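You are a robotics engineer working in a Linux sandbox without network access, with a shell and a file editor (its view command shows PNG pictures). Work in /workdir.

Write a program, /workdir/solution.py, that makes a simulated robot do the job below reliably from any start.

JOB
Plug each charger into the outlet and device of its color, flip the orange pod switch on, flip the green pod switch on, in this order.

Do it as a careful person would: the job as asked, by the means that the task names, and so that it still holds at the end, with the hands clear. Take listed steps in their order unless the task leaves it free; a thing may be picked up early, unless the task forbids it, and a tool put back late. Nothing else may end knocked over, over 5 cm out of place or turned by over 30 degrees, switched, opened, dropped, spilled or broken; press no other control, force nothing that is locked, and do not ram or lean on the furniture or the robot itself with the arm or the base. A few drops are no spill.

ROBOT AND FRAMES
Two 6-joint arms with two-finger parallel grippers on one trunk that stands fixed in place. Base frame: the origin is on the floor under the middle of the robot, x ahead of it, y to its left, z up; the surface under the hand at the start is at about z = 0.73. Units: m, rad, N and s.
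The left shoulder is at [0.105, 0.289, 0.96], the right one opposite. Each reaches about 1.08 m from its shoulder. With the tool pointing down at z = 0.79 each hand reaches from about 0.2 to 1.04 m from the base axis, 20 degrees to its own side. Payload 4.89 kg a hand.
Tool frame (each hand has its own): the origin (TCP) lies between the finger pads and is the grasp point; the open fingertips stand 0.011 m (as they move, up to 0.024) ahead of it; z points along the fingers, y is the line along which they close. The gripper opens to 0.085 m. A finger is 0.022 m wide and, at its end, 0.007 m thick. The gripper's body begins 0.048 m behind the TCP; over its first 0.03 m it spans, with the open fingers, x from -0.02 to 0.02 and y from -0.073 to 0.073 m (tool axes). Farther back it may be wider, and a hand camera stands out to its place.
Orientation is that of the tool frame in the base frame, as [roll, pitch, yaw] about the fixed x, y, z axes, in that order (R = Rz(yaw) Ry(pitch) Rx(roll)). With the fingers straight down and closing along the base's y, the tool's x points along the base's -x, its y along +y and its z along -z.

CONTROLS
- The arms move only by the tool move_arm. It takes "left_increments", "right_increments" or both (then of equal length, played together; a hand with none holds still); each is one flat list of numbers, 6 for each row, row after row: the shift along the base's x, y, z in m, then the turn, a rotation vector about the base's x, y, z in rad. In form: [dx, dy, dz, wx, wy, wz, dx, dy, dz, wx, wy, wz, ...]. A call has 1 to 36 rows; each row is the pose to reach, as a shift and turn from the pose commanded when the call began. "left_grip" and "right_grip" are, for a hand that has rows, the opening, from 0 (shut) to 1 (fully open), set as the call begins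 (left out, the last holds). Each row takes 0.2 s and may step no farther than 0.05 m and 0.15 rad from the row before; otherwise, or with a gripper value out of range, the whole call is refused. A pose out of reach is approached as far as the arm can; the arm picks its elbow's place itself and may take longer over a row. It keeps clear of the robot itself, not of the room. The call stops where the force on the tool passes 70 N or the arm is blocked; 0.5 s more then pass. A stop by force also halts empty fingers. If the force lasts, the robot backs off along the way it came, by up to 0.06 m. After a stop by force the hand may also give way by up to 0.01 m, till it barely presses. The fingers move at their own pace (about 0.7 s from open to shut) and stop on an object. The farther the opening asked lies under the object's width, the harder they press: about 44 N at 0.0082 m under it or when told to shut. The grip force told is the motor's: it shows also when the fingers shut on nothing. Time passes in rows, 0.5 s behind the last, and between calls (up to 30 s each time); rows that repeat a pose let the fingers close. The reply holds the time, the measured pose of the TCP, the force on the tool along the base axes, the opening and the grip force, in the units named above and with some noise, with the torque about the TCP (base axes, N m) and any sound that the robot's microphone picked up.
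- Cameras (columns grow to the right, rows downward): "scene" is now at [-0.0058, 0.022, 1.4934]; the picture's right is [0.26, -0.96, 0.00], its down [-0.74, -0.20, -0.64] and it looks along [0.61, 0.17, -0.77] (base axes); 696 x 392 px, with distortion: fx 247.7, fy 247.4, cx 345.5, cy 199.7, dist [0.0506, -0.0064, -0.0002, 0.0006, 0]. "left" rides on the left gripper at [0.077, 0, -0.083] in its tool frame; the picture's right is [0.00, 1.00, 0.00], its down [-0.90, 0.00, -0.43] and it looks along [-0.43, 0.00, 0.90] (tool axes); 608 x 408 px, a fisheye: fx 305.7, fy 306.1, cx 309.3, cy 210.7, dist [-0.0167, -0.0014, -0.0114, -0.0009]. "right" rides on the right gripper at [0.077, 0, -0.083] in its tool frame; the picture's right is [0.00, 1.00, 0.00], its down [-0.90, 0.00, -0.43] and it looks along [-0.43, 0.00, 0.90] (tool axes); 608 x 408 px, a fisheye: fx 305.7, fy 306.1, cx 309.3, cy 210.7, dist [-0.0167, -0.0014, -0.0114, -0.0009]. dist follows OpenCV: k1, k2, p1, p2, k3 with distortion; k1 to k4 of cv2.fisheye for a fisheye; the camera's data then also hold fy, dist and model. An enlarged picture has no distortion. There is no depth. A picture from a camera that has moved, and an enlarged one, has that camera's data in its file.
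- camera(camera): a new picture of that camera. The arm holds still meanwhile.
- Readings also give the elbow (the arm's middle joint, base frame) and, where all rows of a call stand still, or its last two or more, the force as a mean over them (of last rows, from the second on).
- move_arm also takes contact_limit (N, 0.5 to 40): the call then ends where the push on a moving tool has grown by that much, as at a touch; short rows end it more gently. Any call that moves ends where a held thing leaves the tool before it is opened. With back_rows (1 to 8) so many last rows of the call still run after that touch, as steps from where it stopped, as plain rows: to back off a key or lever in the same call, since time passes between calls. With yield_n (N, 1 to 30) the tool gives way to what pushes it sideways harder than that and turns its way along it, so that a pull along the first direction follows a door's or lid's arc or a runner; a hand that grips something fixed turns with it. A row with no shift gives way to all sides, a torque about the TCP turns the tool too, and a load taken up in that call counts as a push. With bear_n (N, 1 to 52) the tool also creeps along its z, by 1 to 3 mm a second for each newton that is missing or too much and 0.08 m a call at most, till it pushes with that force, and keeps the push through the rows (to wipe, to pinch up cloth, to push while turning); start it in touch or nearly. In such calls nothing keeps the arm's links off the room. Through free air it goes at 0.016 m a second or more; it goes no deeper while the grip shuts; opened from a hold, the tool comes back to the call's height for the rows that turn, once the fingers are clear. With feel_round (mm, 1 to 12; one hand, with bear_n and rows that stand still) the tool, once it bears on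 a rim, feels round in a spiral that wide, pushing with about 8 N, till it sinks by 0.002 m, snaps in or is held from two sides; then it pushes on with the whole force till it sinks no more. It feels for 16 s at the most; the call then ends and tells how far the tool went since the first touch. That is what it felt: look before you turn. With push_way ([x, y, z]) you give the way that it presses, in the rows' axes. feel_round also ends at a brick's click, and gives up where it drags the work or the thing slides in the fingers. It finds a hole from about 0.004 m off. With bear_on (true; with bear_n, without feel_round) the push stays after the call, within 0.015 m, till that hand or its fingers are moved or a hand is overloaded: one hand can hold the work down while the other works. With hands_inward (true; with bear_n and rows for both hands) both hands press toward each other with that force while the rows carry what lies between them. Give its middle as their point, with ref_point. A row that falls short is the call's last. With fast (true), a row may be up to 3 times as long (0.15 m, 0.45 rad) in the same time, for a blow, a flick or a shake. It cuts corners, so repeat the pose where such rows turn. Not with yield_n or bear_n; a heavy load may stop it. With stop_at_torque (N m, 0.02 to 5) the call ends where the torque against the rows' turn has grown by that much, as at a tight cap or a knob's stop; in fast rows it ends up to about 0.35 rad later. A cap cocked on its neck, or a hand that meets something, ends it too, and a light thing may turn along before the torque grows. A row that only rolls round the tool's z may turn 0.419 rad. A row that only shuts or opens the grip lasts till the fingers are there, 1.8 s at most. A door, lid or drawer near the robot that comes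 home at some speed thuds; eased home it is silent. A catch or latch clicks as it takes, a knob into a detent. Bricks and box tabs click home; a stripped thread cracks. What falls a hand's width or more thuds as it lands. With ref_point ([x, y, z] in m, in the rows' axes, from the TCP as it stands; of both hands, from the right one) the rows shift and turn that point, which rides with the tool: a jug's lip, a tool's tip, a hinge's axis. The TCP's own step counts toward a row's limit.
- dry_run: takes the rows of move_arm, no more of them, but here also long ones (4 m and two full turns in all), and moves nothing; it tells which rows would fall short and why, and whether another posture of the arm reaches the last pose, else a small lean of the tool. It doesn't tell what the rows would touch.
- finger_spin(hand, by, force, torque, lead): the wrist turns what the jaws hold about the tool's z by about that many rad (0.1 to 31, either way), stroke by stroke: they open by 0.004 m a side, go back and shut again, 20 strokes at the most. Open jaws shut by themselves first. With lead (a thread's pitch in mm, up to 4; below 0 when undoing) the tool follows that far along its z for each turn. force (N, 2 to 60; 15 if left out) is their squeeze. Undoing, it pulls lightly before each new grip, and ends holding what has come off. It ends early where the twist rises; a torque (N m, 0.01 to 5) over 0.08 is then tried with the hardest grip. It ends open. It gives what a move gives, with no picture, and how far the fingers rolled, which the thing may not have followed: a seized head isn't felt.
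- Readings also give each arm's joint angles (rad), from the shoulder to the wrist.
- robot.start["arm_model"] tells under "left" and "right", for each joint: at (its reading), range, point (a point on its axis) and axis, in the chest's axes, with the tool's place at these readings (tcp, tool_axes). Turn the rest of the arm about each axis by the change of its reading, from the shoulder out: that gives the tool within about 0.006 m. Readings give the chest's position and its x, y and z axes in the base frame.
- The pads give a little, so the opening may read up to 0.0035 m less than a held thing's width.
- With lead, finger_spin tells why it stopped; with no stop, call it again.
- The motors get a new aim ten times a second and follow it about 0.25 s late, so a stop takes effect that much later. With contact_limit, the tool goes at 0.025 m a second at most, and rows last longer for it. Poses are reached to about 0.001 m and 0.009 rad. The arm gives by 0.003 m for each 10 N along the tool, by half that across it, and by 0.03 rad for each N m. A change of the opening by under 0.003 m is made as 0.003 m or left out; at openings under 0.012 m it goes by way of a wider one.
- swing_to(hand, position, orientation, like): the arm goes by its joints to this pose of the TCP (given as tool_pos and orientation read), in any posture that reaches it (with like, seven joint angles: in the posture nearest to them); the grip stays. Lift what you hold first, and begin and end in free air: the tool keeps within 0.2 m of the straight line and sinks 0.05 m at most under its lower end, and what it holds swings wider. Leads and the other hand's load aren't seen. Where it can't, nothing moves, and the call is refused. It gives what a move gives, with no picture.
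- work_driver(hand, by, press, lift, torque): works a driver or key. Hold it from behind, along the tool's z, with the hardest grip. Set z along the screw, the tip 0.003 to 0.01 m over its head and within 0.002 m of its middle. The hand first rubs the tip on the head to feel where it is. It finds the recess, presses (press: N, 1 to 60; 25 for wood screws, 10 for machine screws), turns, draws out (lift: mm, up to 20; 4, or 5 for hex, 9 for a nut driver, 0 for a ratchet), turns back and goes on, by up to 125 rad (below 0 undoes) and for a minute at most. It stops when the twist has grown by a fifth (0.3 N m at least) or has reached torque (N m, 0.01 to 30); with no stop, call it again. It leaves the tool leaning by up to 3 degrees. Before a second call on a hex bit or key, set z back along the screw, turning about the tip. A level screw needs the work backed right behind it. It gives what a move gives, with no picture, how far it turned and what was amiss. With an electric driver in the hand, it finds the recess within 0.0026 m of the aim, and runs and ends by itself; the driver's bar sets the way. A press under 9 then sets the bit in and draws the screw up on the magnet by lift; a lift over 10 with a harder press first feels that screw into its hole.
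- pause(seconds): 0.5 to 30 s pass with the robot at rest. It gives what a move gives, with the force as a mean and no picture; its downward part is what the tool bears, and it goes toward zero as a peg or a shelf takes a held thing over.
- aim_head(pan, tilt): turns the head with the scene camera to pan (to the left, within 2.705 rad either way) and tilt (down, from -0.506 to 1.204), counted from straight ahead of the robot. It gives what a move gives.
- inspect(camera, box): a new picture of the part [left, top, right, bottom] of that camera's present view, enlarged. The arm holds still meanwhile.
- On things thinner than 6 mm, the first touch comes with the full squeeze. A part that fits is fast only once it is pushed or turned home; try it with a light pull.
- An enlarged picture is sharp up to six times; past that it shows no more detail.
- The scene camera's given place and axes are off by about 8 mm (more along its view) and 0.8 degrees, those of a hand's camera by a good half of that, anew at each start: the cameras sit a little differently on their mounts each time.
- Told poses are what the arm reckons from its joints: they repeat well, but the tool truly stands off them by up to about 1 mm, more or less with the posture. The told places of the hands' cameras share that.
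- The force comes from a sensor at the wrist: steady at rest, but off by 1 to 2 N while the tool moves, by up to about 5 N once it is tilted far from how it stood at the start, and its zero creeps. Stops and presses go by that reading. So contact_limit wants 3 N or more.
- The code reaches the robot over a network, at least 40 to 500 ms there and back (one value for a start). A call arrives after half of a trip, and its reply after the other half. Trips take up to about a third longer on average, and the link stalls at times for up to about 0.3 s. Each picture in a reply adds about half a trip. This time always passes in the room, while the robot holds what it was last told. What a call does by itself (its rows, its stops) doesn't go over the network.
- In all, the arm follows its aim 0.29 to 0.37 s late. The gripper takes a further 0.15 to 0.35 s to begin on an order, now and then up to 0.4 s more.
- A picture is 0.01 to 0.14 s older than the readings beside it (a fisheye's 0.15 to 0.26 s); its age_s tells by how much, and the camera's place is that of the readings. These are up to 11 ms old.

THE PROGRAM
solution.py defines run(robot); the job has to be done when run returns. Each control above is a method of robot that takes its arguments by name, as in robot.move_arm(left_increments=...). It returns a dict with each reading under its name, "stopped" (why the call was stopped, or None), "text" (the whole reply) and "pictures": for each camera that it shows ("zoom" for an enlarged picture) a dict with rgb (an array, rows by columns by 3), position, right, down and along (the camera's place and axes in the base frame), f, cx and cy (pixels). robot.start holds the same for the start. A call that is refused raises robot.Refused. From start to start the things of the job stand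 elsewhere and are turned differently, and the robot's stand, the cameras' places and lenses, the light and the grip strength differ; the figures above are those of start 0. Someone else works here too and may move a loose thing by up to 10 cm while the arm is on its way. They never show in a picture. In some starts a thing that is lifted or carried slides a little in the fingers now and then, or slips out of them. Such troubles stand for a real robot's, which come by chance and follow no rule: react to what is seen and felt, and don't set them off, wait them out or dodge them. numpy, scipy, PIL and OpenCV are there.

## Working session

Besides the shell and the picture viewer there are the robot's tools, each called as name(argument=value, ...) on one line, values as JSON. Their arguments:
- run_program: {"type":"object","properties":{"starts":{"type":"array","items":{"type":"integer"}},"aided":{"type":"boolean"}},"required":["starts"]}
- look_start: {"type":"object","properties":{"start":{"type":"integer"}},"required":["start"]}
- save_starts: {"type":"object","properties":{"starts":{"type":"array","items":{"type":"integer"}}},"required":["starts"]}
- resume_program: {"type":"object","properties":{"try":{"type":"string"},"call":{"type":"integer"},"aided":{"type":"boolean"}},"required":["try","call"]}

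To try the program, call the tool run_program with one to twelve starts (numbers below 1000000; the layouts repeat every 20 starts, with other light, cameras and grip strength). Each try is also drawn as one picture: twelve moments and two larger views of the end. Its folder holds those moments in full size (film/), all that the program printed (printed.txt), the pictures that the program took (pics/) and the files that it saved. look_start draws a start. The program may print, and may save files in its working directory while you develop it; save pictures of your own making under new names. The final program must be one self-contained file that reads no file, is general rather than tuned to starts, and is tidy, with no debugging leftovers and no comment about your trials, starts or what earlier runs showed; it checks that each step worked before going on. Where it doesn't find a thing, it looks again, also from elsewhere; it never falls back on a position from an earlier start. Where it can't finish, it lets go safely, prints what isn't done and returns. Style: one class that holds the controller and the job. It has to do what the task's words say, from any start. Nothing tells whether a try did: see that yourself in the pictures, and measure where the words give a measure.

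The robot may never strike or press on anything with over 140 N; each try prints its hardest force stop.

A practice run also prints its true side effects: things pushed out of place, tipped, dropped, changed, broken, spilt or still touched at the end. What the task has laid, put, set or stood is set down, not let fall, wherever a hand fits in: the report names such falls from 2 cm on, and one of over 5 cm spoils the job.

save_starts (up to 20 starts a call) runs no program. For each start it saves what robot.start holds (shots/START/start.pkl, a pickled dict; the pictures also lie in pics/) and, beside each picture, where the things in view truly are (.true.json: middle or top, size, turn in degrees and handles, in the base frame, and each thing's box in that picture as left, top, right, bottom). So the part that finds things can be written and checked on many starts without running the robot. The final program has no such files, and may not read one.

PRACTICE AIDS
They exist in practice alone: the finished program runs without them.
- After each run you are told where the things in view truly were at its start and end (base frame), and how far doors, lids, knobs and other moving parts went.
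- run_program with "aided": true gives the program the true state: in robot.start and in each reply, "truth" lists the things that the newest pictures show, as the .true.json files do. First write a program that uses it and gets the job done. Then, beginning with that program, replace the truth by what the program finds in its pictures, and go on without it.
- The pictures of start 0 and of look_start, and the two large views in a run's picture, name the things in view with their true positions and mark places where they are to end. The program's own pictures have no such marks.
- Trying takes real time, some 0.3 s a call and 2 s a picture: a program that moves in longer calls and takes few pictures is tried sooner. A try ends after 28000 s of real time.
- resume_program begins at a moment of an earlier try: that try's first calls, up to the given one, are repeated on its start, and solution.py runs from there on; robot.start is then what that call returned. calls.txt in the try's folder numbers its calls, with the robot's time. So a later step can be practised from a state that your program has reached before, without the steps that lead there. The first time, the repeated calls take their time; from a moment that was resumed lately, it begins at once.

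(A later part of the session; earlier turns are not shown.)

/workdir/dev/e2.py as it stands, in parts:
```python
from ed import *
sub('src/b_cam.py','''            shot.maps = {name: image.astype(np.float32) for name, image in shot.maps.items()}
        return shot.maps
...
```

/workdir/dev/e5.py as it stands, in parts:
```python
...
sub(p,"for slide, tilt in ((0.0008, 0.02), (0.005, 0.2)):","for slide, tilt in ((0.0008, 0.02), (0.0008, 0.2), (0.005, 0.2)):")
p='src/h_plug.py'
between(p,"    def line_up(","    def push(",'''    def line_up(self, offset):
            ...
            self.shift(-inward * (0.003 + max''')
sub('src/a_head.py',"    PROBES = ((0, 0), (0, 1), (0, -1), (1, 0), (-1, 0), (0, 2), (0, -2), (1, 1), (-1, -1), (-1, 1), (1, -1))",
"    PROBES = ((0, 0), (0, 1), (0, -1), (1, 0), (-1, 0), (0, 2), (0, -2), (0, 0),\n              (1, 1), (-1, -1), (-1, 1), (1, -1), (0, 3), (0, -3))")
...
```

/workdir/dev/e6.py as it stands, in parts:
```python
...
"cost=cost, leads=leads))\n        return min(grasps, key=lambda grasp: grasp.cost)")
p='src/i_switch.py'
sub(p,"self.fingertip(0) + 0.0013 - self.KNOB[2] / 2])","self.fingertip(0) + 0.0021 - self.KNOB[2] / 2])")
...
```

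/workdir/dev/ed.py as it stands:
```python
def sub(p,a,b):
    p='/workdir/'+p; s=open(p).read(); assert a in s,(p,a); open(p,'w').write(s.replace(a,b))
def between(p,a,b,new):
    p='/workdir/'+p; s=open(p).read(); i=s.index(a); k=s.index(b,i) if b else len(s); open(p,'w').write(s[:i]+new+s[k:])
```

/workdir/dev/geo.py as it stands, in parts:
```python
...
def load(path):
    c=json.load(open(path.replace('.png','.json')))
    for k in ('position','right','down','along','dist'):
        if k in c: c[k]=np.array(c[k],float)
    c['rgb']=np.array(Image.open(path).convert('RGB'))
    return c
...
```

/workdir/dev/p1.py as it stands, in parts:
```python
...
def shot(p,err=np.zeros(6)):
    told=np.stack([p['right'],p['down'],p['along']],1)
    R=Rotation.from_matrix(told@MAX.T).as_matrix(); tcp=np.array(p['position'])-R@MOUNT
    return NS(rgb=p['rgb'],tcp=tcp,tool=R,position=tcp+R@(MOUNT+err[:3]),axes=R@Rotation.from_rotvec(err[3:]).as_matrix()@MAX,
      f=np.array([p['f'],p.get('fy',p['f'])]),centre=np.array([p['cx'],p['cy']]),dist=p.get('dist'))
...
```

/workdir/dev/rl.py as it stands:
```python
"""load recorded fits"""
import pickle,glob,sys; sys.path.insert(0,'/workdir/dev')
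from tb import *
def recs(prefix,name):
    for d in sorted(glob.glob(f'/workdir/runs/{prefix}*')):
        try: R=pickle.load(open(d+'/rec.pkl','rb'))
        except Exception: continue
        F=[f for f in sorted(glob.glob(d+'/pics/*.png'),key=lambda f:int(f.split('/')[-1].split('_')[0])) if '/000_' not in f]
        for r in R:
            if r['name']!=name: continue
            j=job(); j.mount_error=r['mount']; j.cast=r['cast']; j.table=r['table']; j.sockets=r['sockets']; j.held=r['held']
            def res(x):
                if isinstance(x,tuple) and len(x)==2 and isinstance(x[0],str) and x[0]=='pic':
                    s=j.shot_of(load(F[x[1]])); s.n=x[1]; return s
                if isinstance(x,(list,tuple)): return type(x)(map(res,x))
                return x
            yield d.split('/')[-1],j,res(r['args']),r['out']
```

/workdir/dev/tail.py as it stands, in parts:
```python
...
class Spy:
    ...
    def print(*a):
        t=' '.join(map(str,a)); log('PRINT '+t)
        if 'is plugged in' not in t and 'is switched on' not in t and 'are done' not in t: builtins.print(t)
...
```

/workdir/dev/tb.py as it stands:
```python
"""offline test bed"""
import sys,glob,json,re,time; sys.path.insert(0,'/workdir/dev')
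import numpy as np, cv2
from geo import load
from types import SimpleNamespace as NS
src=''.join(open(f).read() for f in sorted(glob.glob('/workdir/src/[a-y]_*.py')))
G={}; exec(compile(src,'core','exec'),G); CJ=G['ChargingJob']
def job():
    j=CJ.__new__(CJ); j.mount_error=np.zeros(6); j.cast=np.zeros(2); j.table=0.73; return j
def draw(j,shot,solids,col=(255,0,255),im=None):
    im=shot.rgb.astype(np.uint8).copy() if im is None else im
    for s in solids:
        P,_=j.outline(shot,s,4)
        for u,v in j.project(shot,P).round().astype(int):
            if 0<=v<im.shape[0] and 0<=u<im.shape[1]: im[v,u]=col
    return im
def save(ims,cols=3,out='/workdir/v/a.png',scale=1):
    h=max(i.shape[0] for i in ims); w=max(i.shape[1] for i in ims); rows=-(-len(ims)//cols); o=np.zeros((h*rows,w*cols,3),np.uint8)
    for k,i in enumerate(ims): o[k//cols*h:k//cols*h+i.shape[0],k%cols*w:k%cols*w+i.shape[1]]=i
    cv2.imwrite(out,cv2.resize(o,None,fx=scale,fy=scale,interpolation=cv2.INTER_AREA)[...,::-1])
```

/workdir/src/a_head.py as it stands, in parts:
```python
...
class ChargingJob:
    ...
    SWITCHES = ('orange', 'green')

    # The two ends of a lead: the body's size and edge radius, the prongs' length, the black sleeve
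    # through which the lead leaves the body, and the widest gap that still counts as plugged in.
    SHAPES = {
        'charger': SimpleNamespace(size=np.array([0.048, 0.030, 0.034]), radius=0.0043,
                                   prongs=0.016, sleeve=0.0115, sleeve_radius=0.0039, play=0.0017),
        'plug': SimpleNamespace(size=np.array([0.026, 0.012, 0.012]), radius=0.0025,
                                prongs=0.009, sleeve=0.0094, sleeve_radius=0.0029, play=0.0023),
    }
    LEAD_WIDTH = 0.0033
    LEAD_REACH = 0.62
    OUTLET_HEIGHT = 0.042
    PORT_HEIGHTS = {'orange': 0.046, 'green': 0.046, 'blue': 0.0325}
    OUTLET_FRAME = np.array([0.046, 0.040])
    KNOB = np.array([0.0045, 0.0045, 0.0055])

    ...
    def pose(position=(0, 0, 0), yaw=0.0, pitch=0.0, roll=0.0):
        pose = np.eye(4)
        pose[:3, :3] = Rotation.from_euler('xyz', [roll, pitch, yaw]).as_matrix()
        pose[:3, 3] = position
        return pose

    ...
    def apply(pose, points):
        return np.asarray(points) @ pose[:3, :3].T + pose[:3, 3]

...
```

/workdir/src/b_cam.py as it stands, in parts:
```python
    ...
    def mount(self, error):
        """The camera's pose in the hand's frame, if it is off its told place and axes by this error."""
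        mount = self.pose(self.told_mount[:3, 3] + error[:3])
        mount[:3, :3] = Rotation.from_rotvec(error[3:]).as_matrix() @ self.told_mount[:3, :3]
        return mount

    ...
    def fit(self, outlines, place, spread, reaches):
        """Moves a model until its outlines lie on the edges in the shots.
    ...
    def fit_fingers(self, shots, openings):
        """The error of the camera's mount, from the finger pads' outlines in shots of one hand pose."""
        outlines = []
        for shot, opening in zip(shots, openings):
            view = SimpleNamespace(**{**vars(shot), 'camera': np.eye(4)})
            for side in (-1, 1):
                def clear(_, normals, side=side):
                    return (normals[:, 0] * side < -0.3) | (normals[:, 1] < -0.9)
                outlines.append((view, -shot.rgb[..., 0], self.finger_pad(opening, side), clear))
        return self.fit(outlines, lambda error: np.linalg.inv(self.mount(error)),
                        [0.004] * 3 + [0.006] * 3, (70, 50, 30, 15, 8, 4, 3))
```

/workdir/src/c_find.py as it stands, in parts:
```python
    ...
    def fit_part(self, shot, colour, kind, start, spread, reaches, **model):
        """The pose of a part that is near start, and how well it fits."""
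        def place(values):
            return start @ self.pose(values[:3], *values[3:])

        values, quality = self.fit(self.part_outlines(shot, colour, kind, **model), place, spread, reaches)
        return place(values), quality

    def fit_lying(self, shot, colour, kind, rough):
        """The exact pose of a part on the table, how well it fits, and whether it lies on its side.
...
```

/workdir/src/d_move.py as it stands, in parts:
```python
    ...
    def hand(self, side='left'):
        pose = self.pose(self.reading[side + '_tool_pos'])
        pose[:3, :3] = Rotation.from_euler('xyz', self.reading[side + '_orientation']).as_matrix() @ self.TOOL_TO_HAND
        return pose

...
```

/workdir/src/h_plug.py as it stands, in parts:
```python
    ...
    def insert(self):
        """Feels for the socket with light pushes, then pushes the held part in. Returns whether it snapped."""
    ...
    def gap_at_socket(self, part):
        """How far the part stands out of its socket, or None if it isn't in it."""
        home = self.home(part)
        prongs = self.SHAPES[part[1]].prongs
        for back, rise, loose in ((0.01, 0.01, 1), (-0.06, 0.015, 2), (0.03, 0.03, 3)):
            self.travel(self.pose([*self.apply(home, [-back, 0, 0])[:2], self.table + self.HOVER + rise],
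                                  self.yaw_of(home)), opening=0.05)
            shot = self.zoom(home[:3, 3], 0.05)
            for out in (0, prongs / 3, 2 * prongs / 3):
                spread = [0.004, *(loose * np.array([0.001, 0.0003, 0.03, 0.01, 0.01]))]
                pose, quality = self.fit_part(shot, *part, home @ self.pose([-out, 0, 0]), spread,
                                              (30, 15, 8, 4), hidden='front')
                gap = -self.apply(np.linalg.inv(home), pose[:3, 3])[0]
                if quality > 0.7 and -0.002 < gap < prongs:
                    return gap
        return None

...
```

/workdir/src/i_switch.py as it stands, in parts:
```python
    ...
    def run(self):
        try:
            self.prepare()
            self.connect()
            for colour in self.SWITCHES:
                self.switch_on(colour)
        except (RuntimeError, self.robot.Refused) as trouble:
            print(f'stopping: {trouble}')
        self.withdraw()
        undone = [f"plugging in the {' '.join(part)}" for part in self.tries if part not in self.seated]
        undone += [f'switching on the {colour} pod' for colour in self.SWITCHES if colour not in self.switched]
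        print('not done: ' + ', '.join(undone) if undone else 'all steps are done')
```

```bash
cd /workdir; python3 - <<'E'
import re
p='dev/tb.py'; s=open(p).read()
s=s.replace("j.table=0.73; return j","j.table=0.73\n    j.told_mount=j.pose([-0.0769,0,0.0826]); j.told_mount[:3,:3]=G['Rotation'].from_matrix([[0.0,0.9026,0.4305],[1.0,0,0],[0,0.4305,-0.9026]]).as_matrix(); return j")
open(p,'w').write(s)
E
cat > dev/t_cap.py <<'E'
import sys; sys.path.insert(0,'/workdir/dev')
from rl import *
from scipy.spatial.transform import Rotation as Rot
rng=np.random.default_rng(0); res=[]
for pre in ('020','021'):
  for d,j,args,out in recs(pre,'fit_fingers'):
    true=j.mount(out[0])
    for k in range(14):
        along=rng.normal()*0.010; side=rng.normal(size=2)*0.005; rot=rng.normal(size=3)*0.007
        j.told_mount=true@j.pose([*side,along],*rot)
        e,q=j.fit_fingers(*args)
        res.append((along*1e3,*(side*1e3),np.linalg.norm(j.mount(e)[:3,3]-true[:3,3])*1e3,q))
R=np.array(res); bad=R[R[:,3]>0.5]; print(len(R),len(bad)); print(bad.round(2))
E
time python3 dev/t_cap.py
```

```text
224 125
[[-6.540e+00 -6.500e-01  3.920e+00  1.140e+00  9.600e-01]
 [ 1.346e+01  3.910e+00  1.320e+00  1.190e+00  9.600e-01]
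 [ 1.583e+01  6.600e+00  3.170e+00  5.600e-01  9.600e-01]
 [ 1.004e+01 -3.090e+00  9.110e+00  7.700e-01  9.600e-01]
 [-1.278e+01  3.150e+00  2.910e+00  1.090e+00  9.400e-01]
 [-2.870e+00  7.870e+00 -2.160e+00  5.600e-01  9.500e-01]
 [ 1.610e+00 -2.930e+00 -6.710e+00  5.700e-01  9.500e-01]
 [ 6.940e+00 -3.790e+00  7.100e+00  7.100e-01  9.500e-01]
 [ 3.590e+00  6.610e+00 -7.000e-02  6.100e-01  9.500e-01]
 [-2.365e+01  6.140e+00  1.700e+00  2.241e+01  2.400e-01]
 [-2.890e+00  4.200e-01 -4.250e+00  6.300e-01  9.600e-01]
 [ 6.130e+00 -7.600e-01 -7.370e+00  7.700e-01  9.200e-01]
 [-2.050e+00 -5.210e+00  3.070e+00  5.500e-01  9.300e-01]
 [-4.770e+00  6.940e+00  1.760e+00  7.800e-01  9.200e-01]
 [ 1.087e+01 -2.500e-01 -1.420e+00  7.100e-01  9.200e-01]
 [-4.730e+00  2.930e+00 -3.320e+00  6.900e-01  9.300e-01]
 [ 8.060e+00 -2.380e+00  8.200e-01  8.700e-01  9.200e-01]
 [ 1.360e+00  1.155e+01 -3.940e+00  9.790e+00  4.000e-01]
 [-7.000e-02 -2.810e+00 -4.340e+00  1.550e+00  9.300e-01]
 [-4.720e+00 -5.020e+00 -3.500e+00  1.350e+00  9.200e-01]
 [-1.256e+01 -5.910e+00 -8.840e+00  9.600e-01  9.300e-01]
 [ 1.297e+01 -1.730e+00  4.270e+00  7.500e-01  9.300e-01]
 [-3.820e+00  1.276e+01 -1.620e+00  1.261e+01  5.100e-01]
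 [ 1.066e+01 -4.610e+00  4.020e+00  7.000e-01  1.000e+00]
 [-8.310e+00  1.173e+01 -3.520e+00  8.700e-01  1.000e+00]
 [-6.000e-02  3.840e+00 -3.050e+00  9.700e-01  9.900e-01]
 [ 2.756e+01  5.210e+00 -3.910e+00  1.625e+01  3.900e-01]
 [-2.210e+00 -2.650e+00 -1.468e+01  1.000e+00  1.000e+00]
 [-6.400e+00  3.660e+00 -5.850e+00  8.200e-01  9.900e-01]
 [-9.590e+00  2.810e+00 -1.460e+00  1.260e+00  1.000e+00]
 [ 1.203e+01  3.190e+00  2.790e+00  8.500e-01  9.300e-01]
 [ 1.230e+01 -5.530e+00  5.150e+00  5.500e-01  1.000e+00]
 [-9.200e+00  3.380e+00  1.740e+00  9.500e-01  1.000e+00]
 [ 1.691e+01  3.110e+00 -7.650e+00  9.800e-01  9.300e-01]
 [-1.439e+01  1.059e+01 -6.710e+00  8.000e-01  9.400e-01]
 [-3.850e+00  7.900e-01  2.700e-01  1.660e+00  9.200e-01]
 [-1.490e+01  6.920e+00  5.420e+00  5.700e-01  9.500e-01]
 [-1.137e+01 -7.800e-01  5.390e+00  8.100e-01  9.500e-01]
 [ 9.540e+00  2.720e+00 -7.700e-01  7.100e-01  9.500e-01]
 [-6.400e-01 -2.710e+00  3.750e+00  1.140e+00  9.500e-01]
 [ 3.020e+00  2.130e+00  4.220e+00  5.500e-01  9.500e-01]
 [-8.920e+00  5.860e+00 -4.200e-01  1.240e+00  9.400e-01]
 [ 1.610e+00  7.000e+00 -1.970e+00  1.470e+00  9.400e-01]
 [ 5.470e+00  8.820e+00 -2.430e+00  9.100e-01  9.400e-01]
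 [ 1.232e+01  1.490e+00 -5.000e-02  9.900e-01  9.200e-01]
 [-2.900e+00  7.100e-01 -2.720e+00  1.070e+00  9.200e-01]
 [ 1.927e+01  9.400e+00 -8.570e+00  1.151e+01  4.300e-01]
 [-7.410e+00 -1.190e+00  3.700e+00  1.160e+00  9.300e-01]
 [-1.030e+00  7.250e+00  3.130e+00  1.140e+00  9.300e-01]
 [ 8.120e+00 -1.020e+00 -7.890e+00  1.820e+00  8.700e-01]
 [-2.790e+00  1.410e+00  6.410e+00  9.000e-01  9.200e-01]
 [-2.300e-01  6.200e-01  4.310e+00  5.500e-01  9.200e-01]
 [ 3.580e+00  2.070e+00 -6.250e+00  1.770e+00  8.700e-01]
 [ 9.580e+00 -1.810e+00 -4.260e+00  6.000e-01  9.200e-01]
 [ 7.710e+00 -2.900e-01  5.370e+00  7.400e-01  9.300e-01]
 [-1.960e+00 -1.790e+00  3.900e-01  1.290e+00  9.200e-01]
 [ 4.760e+00  7.790e+00  9.070e+00  1.304e+01  4.400e-01]
 [-1.420e+01  1.600e-01  6.200e+00  6.000e-01  9.800e-01]
 [-6.060e+00 -2.870e+00 -3.040e+00  5.500e-01  9.700e-01]
 [-5.980e+00  3.840e+00  1.196e+01  7.100e-01  9.800e-01]
 [-2.516e+01 -1.570e+00  7.200e-01  2.267e+01  2.200e-01]
 [-3.490e+00 -1.016e+01  2.700e+00  6.400e-01  9.800e-01]
 [-1.462e+01  4.250e+00  9.250e+00  1.770e+01  3.000e-01]
 [-3.810e+00  2.300e-01 -6.210e+00  6.500e-01  9.700e-01]
 [-1.186e+01 -5.300e+00 -8.600e+00  1.010e+00  9.700e-01]
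 [ 4.680e+00  2.630e+00  6.880e+00  1.020e+00  9.800e-01]
 [ 5.730e+00  1.192e+01  1.020e+00  1.219e+01  4.600e-01]
 [-7.560e+00  2.660e+00  3.690e+00  1.020e+00  9.700e-01]
 [-3.500e+00 -6.080e+00  3.020e+00  1.480e+00  9.700e-01]
 [-6.200e-01 -2.980e+00 -3.450e+00  6.300e-01  9.700e-01]
 [-9.220e+00  2.580e+00 -5.200e-01  7.800e-01  9.200e-01]
 [-1.890e+00 -1.270e+00  3.360e+00  6.100e-01  9.300e-01]
 [ 6.820e+00  8.800e-01 -2.520e+00  5.400e-01  9.200e-01]
 [-1.883e+01 -3.400e+00  6.680e+00  2.028e+01  3.000e-01]
 [-7.010e+00  6.690e+00  2.910e+00  6.700e-01  9.300e-01]
 [-1.780e+00  3.340e+00 -1.500e+00  9.100e-01  9.200e-01]
 [-2.800e-01  3.000e-02 -5.730e+00  5.500e-01  9.300e-01]
 [-1.650e+00 -6.920e+00  3.350e+00  5.300e-01  9.300e-01]
 [-2.710e+00 -7.780e+00 -1.890e+00  7.800e-01  9.200e-01]
 [-2.928e+01 -2.660e+00 -1.350e+00  2.576e+01  6.000e-01]
 [-7.770e+00  3.790e+00 -4.590e+00  5.600e-01  9.200e-01]
 [-2.546e+01 -1.700e+00  3.800e+00  2.566e+01  3.300e-01]
 [ 3.370e+00 -1.350e+00 -5.800e+00  6.100e-01  9.200e-01]
 [-1.920e+01 -3.850e+00 -3.100e-01  6.500e-01  9.200e-01]
 [ 8.970e+00  1.102e+01  3.660e+00  9.300e-01  9.200e-01]
 [ 7.100e-01 -5.810e+00  1.360e+00  6.400e-01  9.200e-01]
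 [ 3.970e+00 -8.720e+00 -2.190e+00  1.260e+00  9.200e-01]
 [-5.410e+00  6.950e+00 -3.320e+00  7.400e-01  9.200e-01]
 [-1.054e+01 -3.320e+00  5.360e+00  9.600e-01  9.700e-01]
 [-1.179e+01  2.550e+00 -5.380e+00  8.800e-01  9.600e-01]
 [-1.242e+01  7.770e+00  5.450e+00  6.600e-01  9.600e-01]
 [-4.950e+00 -9.200e+00  5.240e+00  7.900e-01  9.600e-01]
 [ 1.910e+00  1.437e+01 -8.600e-01  1.427e+01  5.200e-01]
 [-1.165e+01 -4.540e+00  2.250e+00  6.800e-01  9.600e-01]
 [-2.379e+01  2.210e+00 -7.020e+00  1.499e+01  5.300e-01]
 [ 3.810e+00  5.820e+00 -1.680e+00  8.400e-01  9.600e-01]
 [ 5.860e+00  2.250e+00  1.425e+01  9.100e-01  9.300e-01]
 [ 3.400e+00  6.960e+00  1.590e+00  9.000e-01  9.400e-01]
 [-1.024e+01  3.250e+00 -5.000e-01  8.000e-01  9.300e-01]
 [-1.380e+01 -3.230e+00  4.740e+00  7.500e-01  9.300e-01]
 [-1.041e+01 -3.060e+00  2.370e+00  9.100e-01  9.400e-01]
 [ 9.450e+00 -3.700e+00  3.570e+00  8.900e-01  9.400e-01]
 [ 1.512e+01 -2.380e+00  8.310e+00  1.100e+00  9.600e-01]
 [-7.470e+00  2.910e+00  3.690e+00  7.600e-01  9.700e-01]
 [-1.327e+01  1.520e+00  6.740e+00  1.378e+01  3.600e-01]
 [ 5.510e+00 -2.290e+00 -8.480e+00  1.300e+00  9.600e-01]
 [ 2.530e+00 -2.950e+00 -2.910e+00  5.500e-01  9.800e-01]
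 [-9.390e+00  5.650e+00  4.550e+00  1.200e+00  9.700e-01]
 [ 7.780e+00 -2.210e+00 -1.160e+00  1.430e+00  9.700e-01]
 [-1.015e+01  5.600e+00 -1.000e-01  1.720e+00  9.700e-01]
 [ 1.035e+01 -3.880e+00  8.330e+00  6.100e-01  9.600e-01]
 [-9.380e+00  4.010e+00 -3.840e+00  1.010e+00  9.600e-01]
 [-1.419e+01  2.730e+00 -9.800e+00  5.500e-01  9.700e-01]
 [-1.117e+01  3.330e+00  1.460e+00  1.130e+00  9.600e-01]
 [-1.282e+01  3.100e-01  9.880e+00  1.448e+01  3.500e-01]
 [-7.980e+00  5.720e+00  3.270e+00  5.600e-01  9.700e-01]
 [ 1.560e+00 -3.460e+00 -6.600e-01  5.700e-01  9.600e-01]
 [ 2.255e+01  5.830e+00 -3.730e+00  1.003e+01  4.500e-01]
 [-9.080e+00 -1.830e+00 -3.000e-02  1.390e+00  9.400e-01]
 [ 4.640e+00  1.540e+00  1.000e-02  5.100e-01  9.700e-01]
 [-1.260e+00 -5.480e+00  4.400e-01  8.800e-01  9.600e-01]
 [ 6.630e+00  8.110e+00  7.940e+00  7.100e-01  9.700e-01]
 [ 3.200e+00 -3.000e-02 -8.440e+00  7.400e-01  9.700e-01]
 [ 1.293e+01  2.370e+00 -1.140e+00  7.400e-01  9.600e-01]
 [ 2.041e+01 -4.070e+00 -3.830e+00  6.000e-01  9.400e-01]]
real	0m9.880s
user	0m9.989s
sys	0m0.059s
```

```bash
cd /workdir/dev; python3 - <<'E'
from ed import *
sub('src/b_cam.py',"""        return self.fit(outlines, lambda error: np.linalg.inv(self.mount(error)),
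                        [0.004] * 3 + [0.006] * 3, (70, 50, 30, 15, 8, 4, 3))
""","""        for start in 0.008 * np.r_[np.zeros((1, 6)), np.eye(3, 6), -np.eye(3, 6)]:
            error, quality = self.fit(outlines, lambda error, start=start: np.linalg.inv(self.mount(start + error)),
                                      [0.004] * 3 + [0.006] * 3, (70, 50, 30, 15, 8, 4, 3))
            if quality > 0.7:
                break
        return start + error, quality
""")
E
cd ..; sed -i 's/bad=R\[R\[:,3\]>0.5\]/bad=R[R[:,3]>2.5]/' dev/t_cap.py; python3 dev/t_cap.py
cat > dev/t_z4.py <<'E'
import sys; sys.path.insert(0,'/workdir/dev')
from rl import *
import numpy as np,pickle,copy
S=[s for s in pickle.load(open('/tmp/grips.pkl','rb')) if s['kind']=='plug' and '171' not in s['d']]
V=[(9.4,2.9),(9.7,2.9),(10,2.9),(9.7,3.0),(10,3.0)]
R=np.zeros((len(S),len(V),3)); j=job()
for i,s in enumerate(S):
    j.cast=s['cast']; j.table=s['table']; shot=copy.copy(s['shot']); shot.rgb=shot.rgb.astype(np.float32)
    for k,(l,r) in enumerate(V):
        j.SHAPES['plug'].sleeve=l/1e3; j.SHAPES['plug'].sleeve_radius=r/1e3
        pose,q=j.fit_part(shot,s['colour'],'plug',s['final'][0],[0.007,0.0005,0.005,0.005,0.2,0.005],(25,15,8,4),hidden='flanks')
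        R[i,k]=(pose[2,3]-s['T'][2]-(s['table']-0.73))*1e3,q,np.degrees(-pose[2,0])
    shot.maps=None
H=np.array([s['high'] for s in S])
for k,v in enumerate(V):
    print(v,*[f"| z {np.percentile(R[H==h,k,0],[2,50,98]).round(1)} q {np.percentile(R[H==h,k,1],[5,50]).round(2)} p {np.percentile(R[H==h,k,2],[2,50,98]).round(1)}" for h in(False,True)])
E
OMP_NUM_THREADS=1 timeout 400 python3 dev/t_z4.py
```

```text
224 0
[]
(9.4, 2.9) | z [-0.6  0.4  1.8] q [0.92 0.97] p [-0.8  0.5  2. ] | z [1.4 2.3 3.3] q [0.8 0.9] p [-0.2  2.2  4.1]
(9.7, 2.9) | z [-0.9  0.1  1.5] q [0.95 1.  ] p [-0.2  1.1  2.6] | z [1.2 2.1 3. ] q [0.82 0.89] p [0.5 2.7 4.7]
(10, 2.9) | z [-0.9 -0.   1.2] q [0.97 1.  ] p [0.5 1.8 3.2] | z [1.  1.9 2.8] q [0.82 0.9 ] p [1.2 3.3 5.3]
(9.7, 3.0) | z [-2.7 -1.8 -0.6] q [0.97 1.  ] p [-2.4 -1.1  0.4] | z [-1.1 -0.1  0.8] q [0.81 0.92] p [-2.2  0.2  2.2]
(10, 3.0) | z [-2.8 -2.  -0.6] q [0.95 1.  ] p [-1.6 -0.5  1.3] | z [-1.3 -0.3  0.6] q [0.79 0.92] p [-1.4  0.9  2.8]
```

```bash
cd /workdir; cat > dev/t_z5.py <<'E'
import sys; sys.path.insert(0,'/workdir/dev')
from rl import *
import numpy as np,pickle,copy
V=[(9.4,2.9),(9.7,2.96),(9.7,3.0)]
def setv(j,v): j.SHAPES['plug'].sleeve=v[0]/1e3; j.SHAPES['plug'].sleeve_radius=v[1]/1e3
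R={}
for pre in('018','019','020'):
  for d,j,args,out in recs(pre,'fit_part'):
    if len(args)!=6 or args[2]!='plug': continue
    shot,colour,kind,start,spread,reaches=args
    key='socket' if len(reaches)==4 else ('high' if shot.hand[2,3]>0.78 else 'table')
    if key!='socket' and spread[4]>0.1: continue
    r=[]
    for v in V:
        setv(j,v); pose,q=j.fit_part(*args,hidden='front' if key=='socket' else 'flanks')
        r.append([*(j.apply(np.linalg.inv(start),pose[:3,3])*1e3)[[0,2]],q])
    R.setdefault(key,[]).append(r)
  for d,j,args,out in recs(pre,'fit_lying'):
    if args[2]!='plug' or out.quality<0.45: continue
    r=[]
    for v in V:
        setv(j,v); f=j.fit_lying(*args); r.append([*(j.apply(np.linalg.inv(out.pose),f.pose[:3,3])*1e3)[[0,2]],f.quality])
    R.setdefault('lying',[]).append(r)
for key,r in R.items():
    r=np.array(r)
    for k,v in enumerate(V): print(key,len(r),v,'x',np.percentile(r[:,k,0],[2,50,98]).round(1),'z',np.percentile(r[:,k,1],[2,50,98]).round(1),'q',np.percentile(r[:,k,2],[0,5,50]).round(2))
E
OMP_NUM_THREADS=1 timeout 500 python3 dev/t_z5.py
```

```text
table 84 (9.4, 2.9) x [-0.7 -0.   0.7] z [-0.2  0.1  0.4] q [0.67 0.95 1.  ]
table 84 (9.7, 2.96) x [-0.3  0.5  1.1] z [-0.6 -0.3 -0. ] q [0.7  0.97 1.  ]
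table 84 (9.7, 3.0) x [-0.3  0.5  1.2] z [-0.6 -0.4 -0.1] q [0.67 0.87 1.  ]
high 84 (9.4, 2.9) x [-1.2 -0.2 -0.1] z [-0.3  0.4  0.6] q [0.68 0.76 0.89]
high 84 (9.7, 2.96) x [-0.8  0.2  0.3] z [-0.1  0.1  0.5] q [0.72 0.77 0.89]
high 84 (9.7, 3.0) x [-0.6  0.4  0.5] z [-0.4 -0.1  0.3] q [0.71 0.75 0.89]
socket 168 (9.4, 2.9) x [-1.3 -0.3  0.7] z [-0.  0.  0.] q [0.76 0.85 0.97]
socket 168 (9.7, 2.96) x [-1.2 -0.3  0.8] z [-0.  0.  0.] q [0.71 0.86 1.  ]
socket 168 (9.7, 3.0) x [-1.2 -0.3  0.8] z [-0.  0.  0.] q [0.71 0.86 1.  ]
lying 111 (9.4, 2.9) x [-0. -0.  0.] z [-0.  0.  0.] q [0.52 0.82 0.98]
lying 111 (9.7, 2.96) x [-0.1  0.   0.2] z [-0. -0.  0.] q [0.47 0.78 0.98]
lying 111 (9.7, 3.0) x [-0.   0.   0.2] z [-0. -0.  0.] q [0.51 0.77 0.98]
```

```bash
cd /workdir/dev; python3 - <<'E'
from ed import *
sub('src/a_head.py',"sleeve=0.0094, sleeve_radius=0.0029,","sleeve=0.0097, sleeve_radius=0.00295,")
sub('src/h_plug.py',"if quality > 0.7 and -0.002 < gap < prongs:","if quality > 0.75 - 0.05 * loose and -0.002 < gap < prongs:")
sub('src/i_switch.py',"except (RuntimeError, self.robot.Refused) as trouble:","except Exception as trouble:")
E
cd ..; dev/build.sh final; awk 'length>118 {print FNR": "length}' solution.py; python3 - <<'E'
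import ast,re
s=open('/workdir/solution.py').read(); t=ast.parse(s)
cls=[n for n in t.body if isinstance(n,ast.ClassDef)][0]
for n in cls.body:
    names=[n.name] if isinstance(n,ast.FunctionDef) else [x.id for x in getattr(n,'targets',[])]
    for name in names:
        if len(re.findall(r'\.'+name+r'\b',s))==0 and name!='__init__': print('unused',name)
for f in ast.walk(t):
    if isinstance(f,ast.FunctionDef):
        st={n.id for n in ast.walk(f) if isinstance(n,ast.Name) and isinstance(n.ctx,ast.Store)}|{a.arg for a in f.args.args}
        ld={n.id for n in ast.walk(f) if isinstance(n,ast.Name) and isinstance(n.ctx,ast.Load)}
        if st-ld-{'_','self'}: print(f.name,st-ld)
print([n.name for n in cls.body if isinstance(n,ast.FunctionDef) and not ast.get_docstring(n)])
print(len(re.findall(r'\n\n\n\n',s)),len(re.findall(r'\n\n\n +\S',s)))
E
tail -22 solution.py; grep -n -B2 -A1 "# -----" solution.py | head -30
```

```text
1415 solution.py
['__init__', 'pose', 'apply', 'yaw_of', 'grid', 'rounded_box', 'rod', 'finger_pad', 'told_pose', 'shot_of', 'project', 'chroma', 'everywhere', 'hand', 'force', 'width', 'heard', 'way_to', 'set_opening', 'raised', 'look', 'locate_outlet', 'locate_port', 'box', 'hold', 'let_go', 'check_held', 'lift', 'run']
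0 0
        except RuntimeError as trouble:
            print(trouble)
        if self.held or 0.001 < self.width() < 0.036:
            self.set_opening(self.width() + 0.009)
        self.shift([0, 0, max(self.table + 0.25 - self.hand()[2, 3], 0)], step=0.02)

    def run(self):
        try:
            self.prepare()
            self.connect()
            for colour in self.SWITCHES:
                self.switch_on(colour)
        except Exception as trouble:
            print(f'stopping: {trouble}')
        self.withdraw()
        undone = [f"plugging in the {' '.join(part)}" for part in self.tries if part not in self.seated]
        undone += [f'switching on the {colour} pod' for colour in self.SWITCHES if colour not in self.switched]
        print('not done: ' + ', '.join(undone) if undone else 'all steps are done')


def run(robot):
    ChargingJob(robot).run()
64-        self.unloaded = np.zeros(3)
65-
66:    # ------------------------------------------------------------------ geometry
67-
--
110-                         for x, z in section for end in (-1, 1) for y in (0, 0.0065)])
111-
112:    # ------------------------------------------------------------------ pictures
113-
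--
209-        return np.where(cv2.dilate(crossed, np.ones((9, 9), np.uint8)) > 0.4, closed, shot.maps[colour])
210-
211:    # ------------------------------------------------------------------ fitting outlines
212-
--
297-        return start + error, quality
298-
299:    # ------------------------------------------------------------------ finding things
300-
--
534-        return ahead[0] + 0.00025 * np.sum(tint[:, 1:3].mean(1) < 0.45 * shell)
535-
536:    # ------------------------------------------------------------------ moving and looking
537-
--
623-        return shots
624-
625:    # ------------------------------------------------------------------ getting to know the place
626-
--
```

```bash
cd /workdir; wc -l solution.py; python3 -c "import ast;ast.parse(open('solution.py').read())"; ls runs | tail -5
```

```text
1415 solution.py
021_start166
021_start167
021_start169
021_start171
021_start173
```

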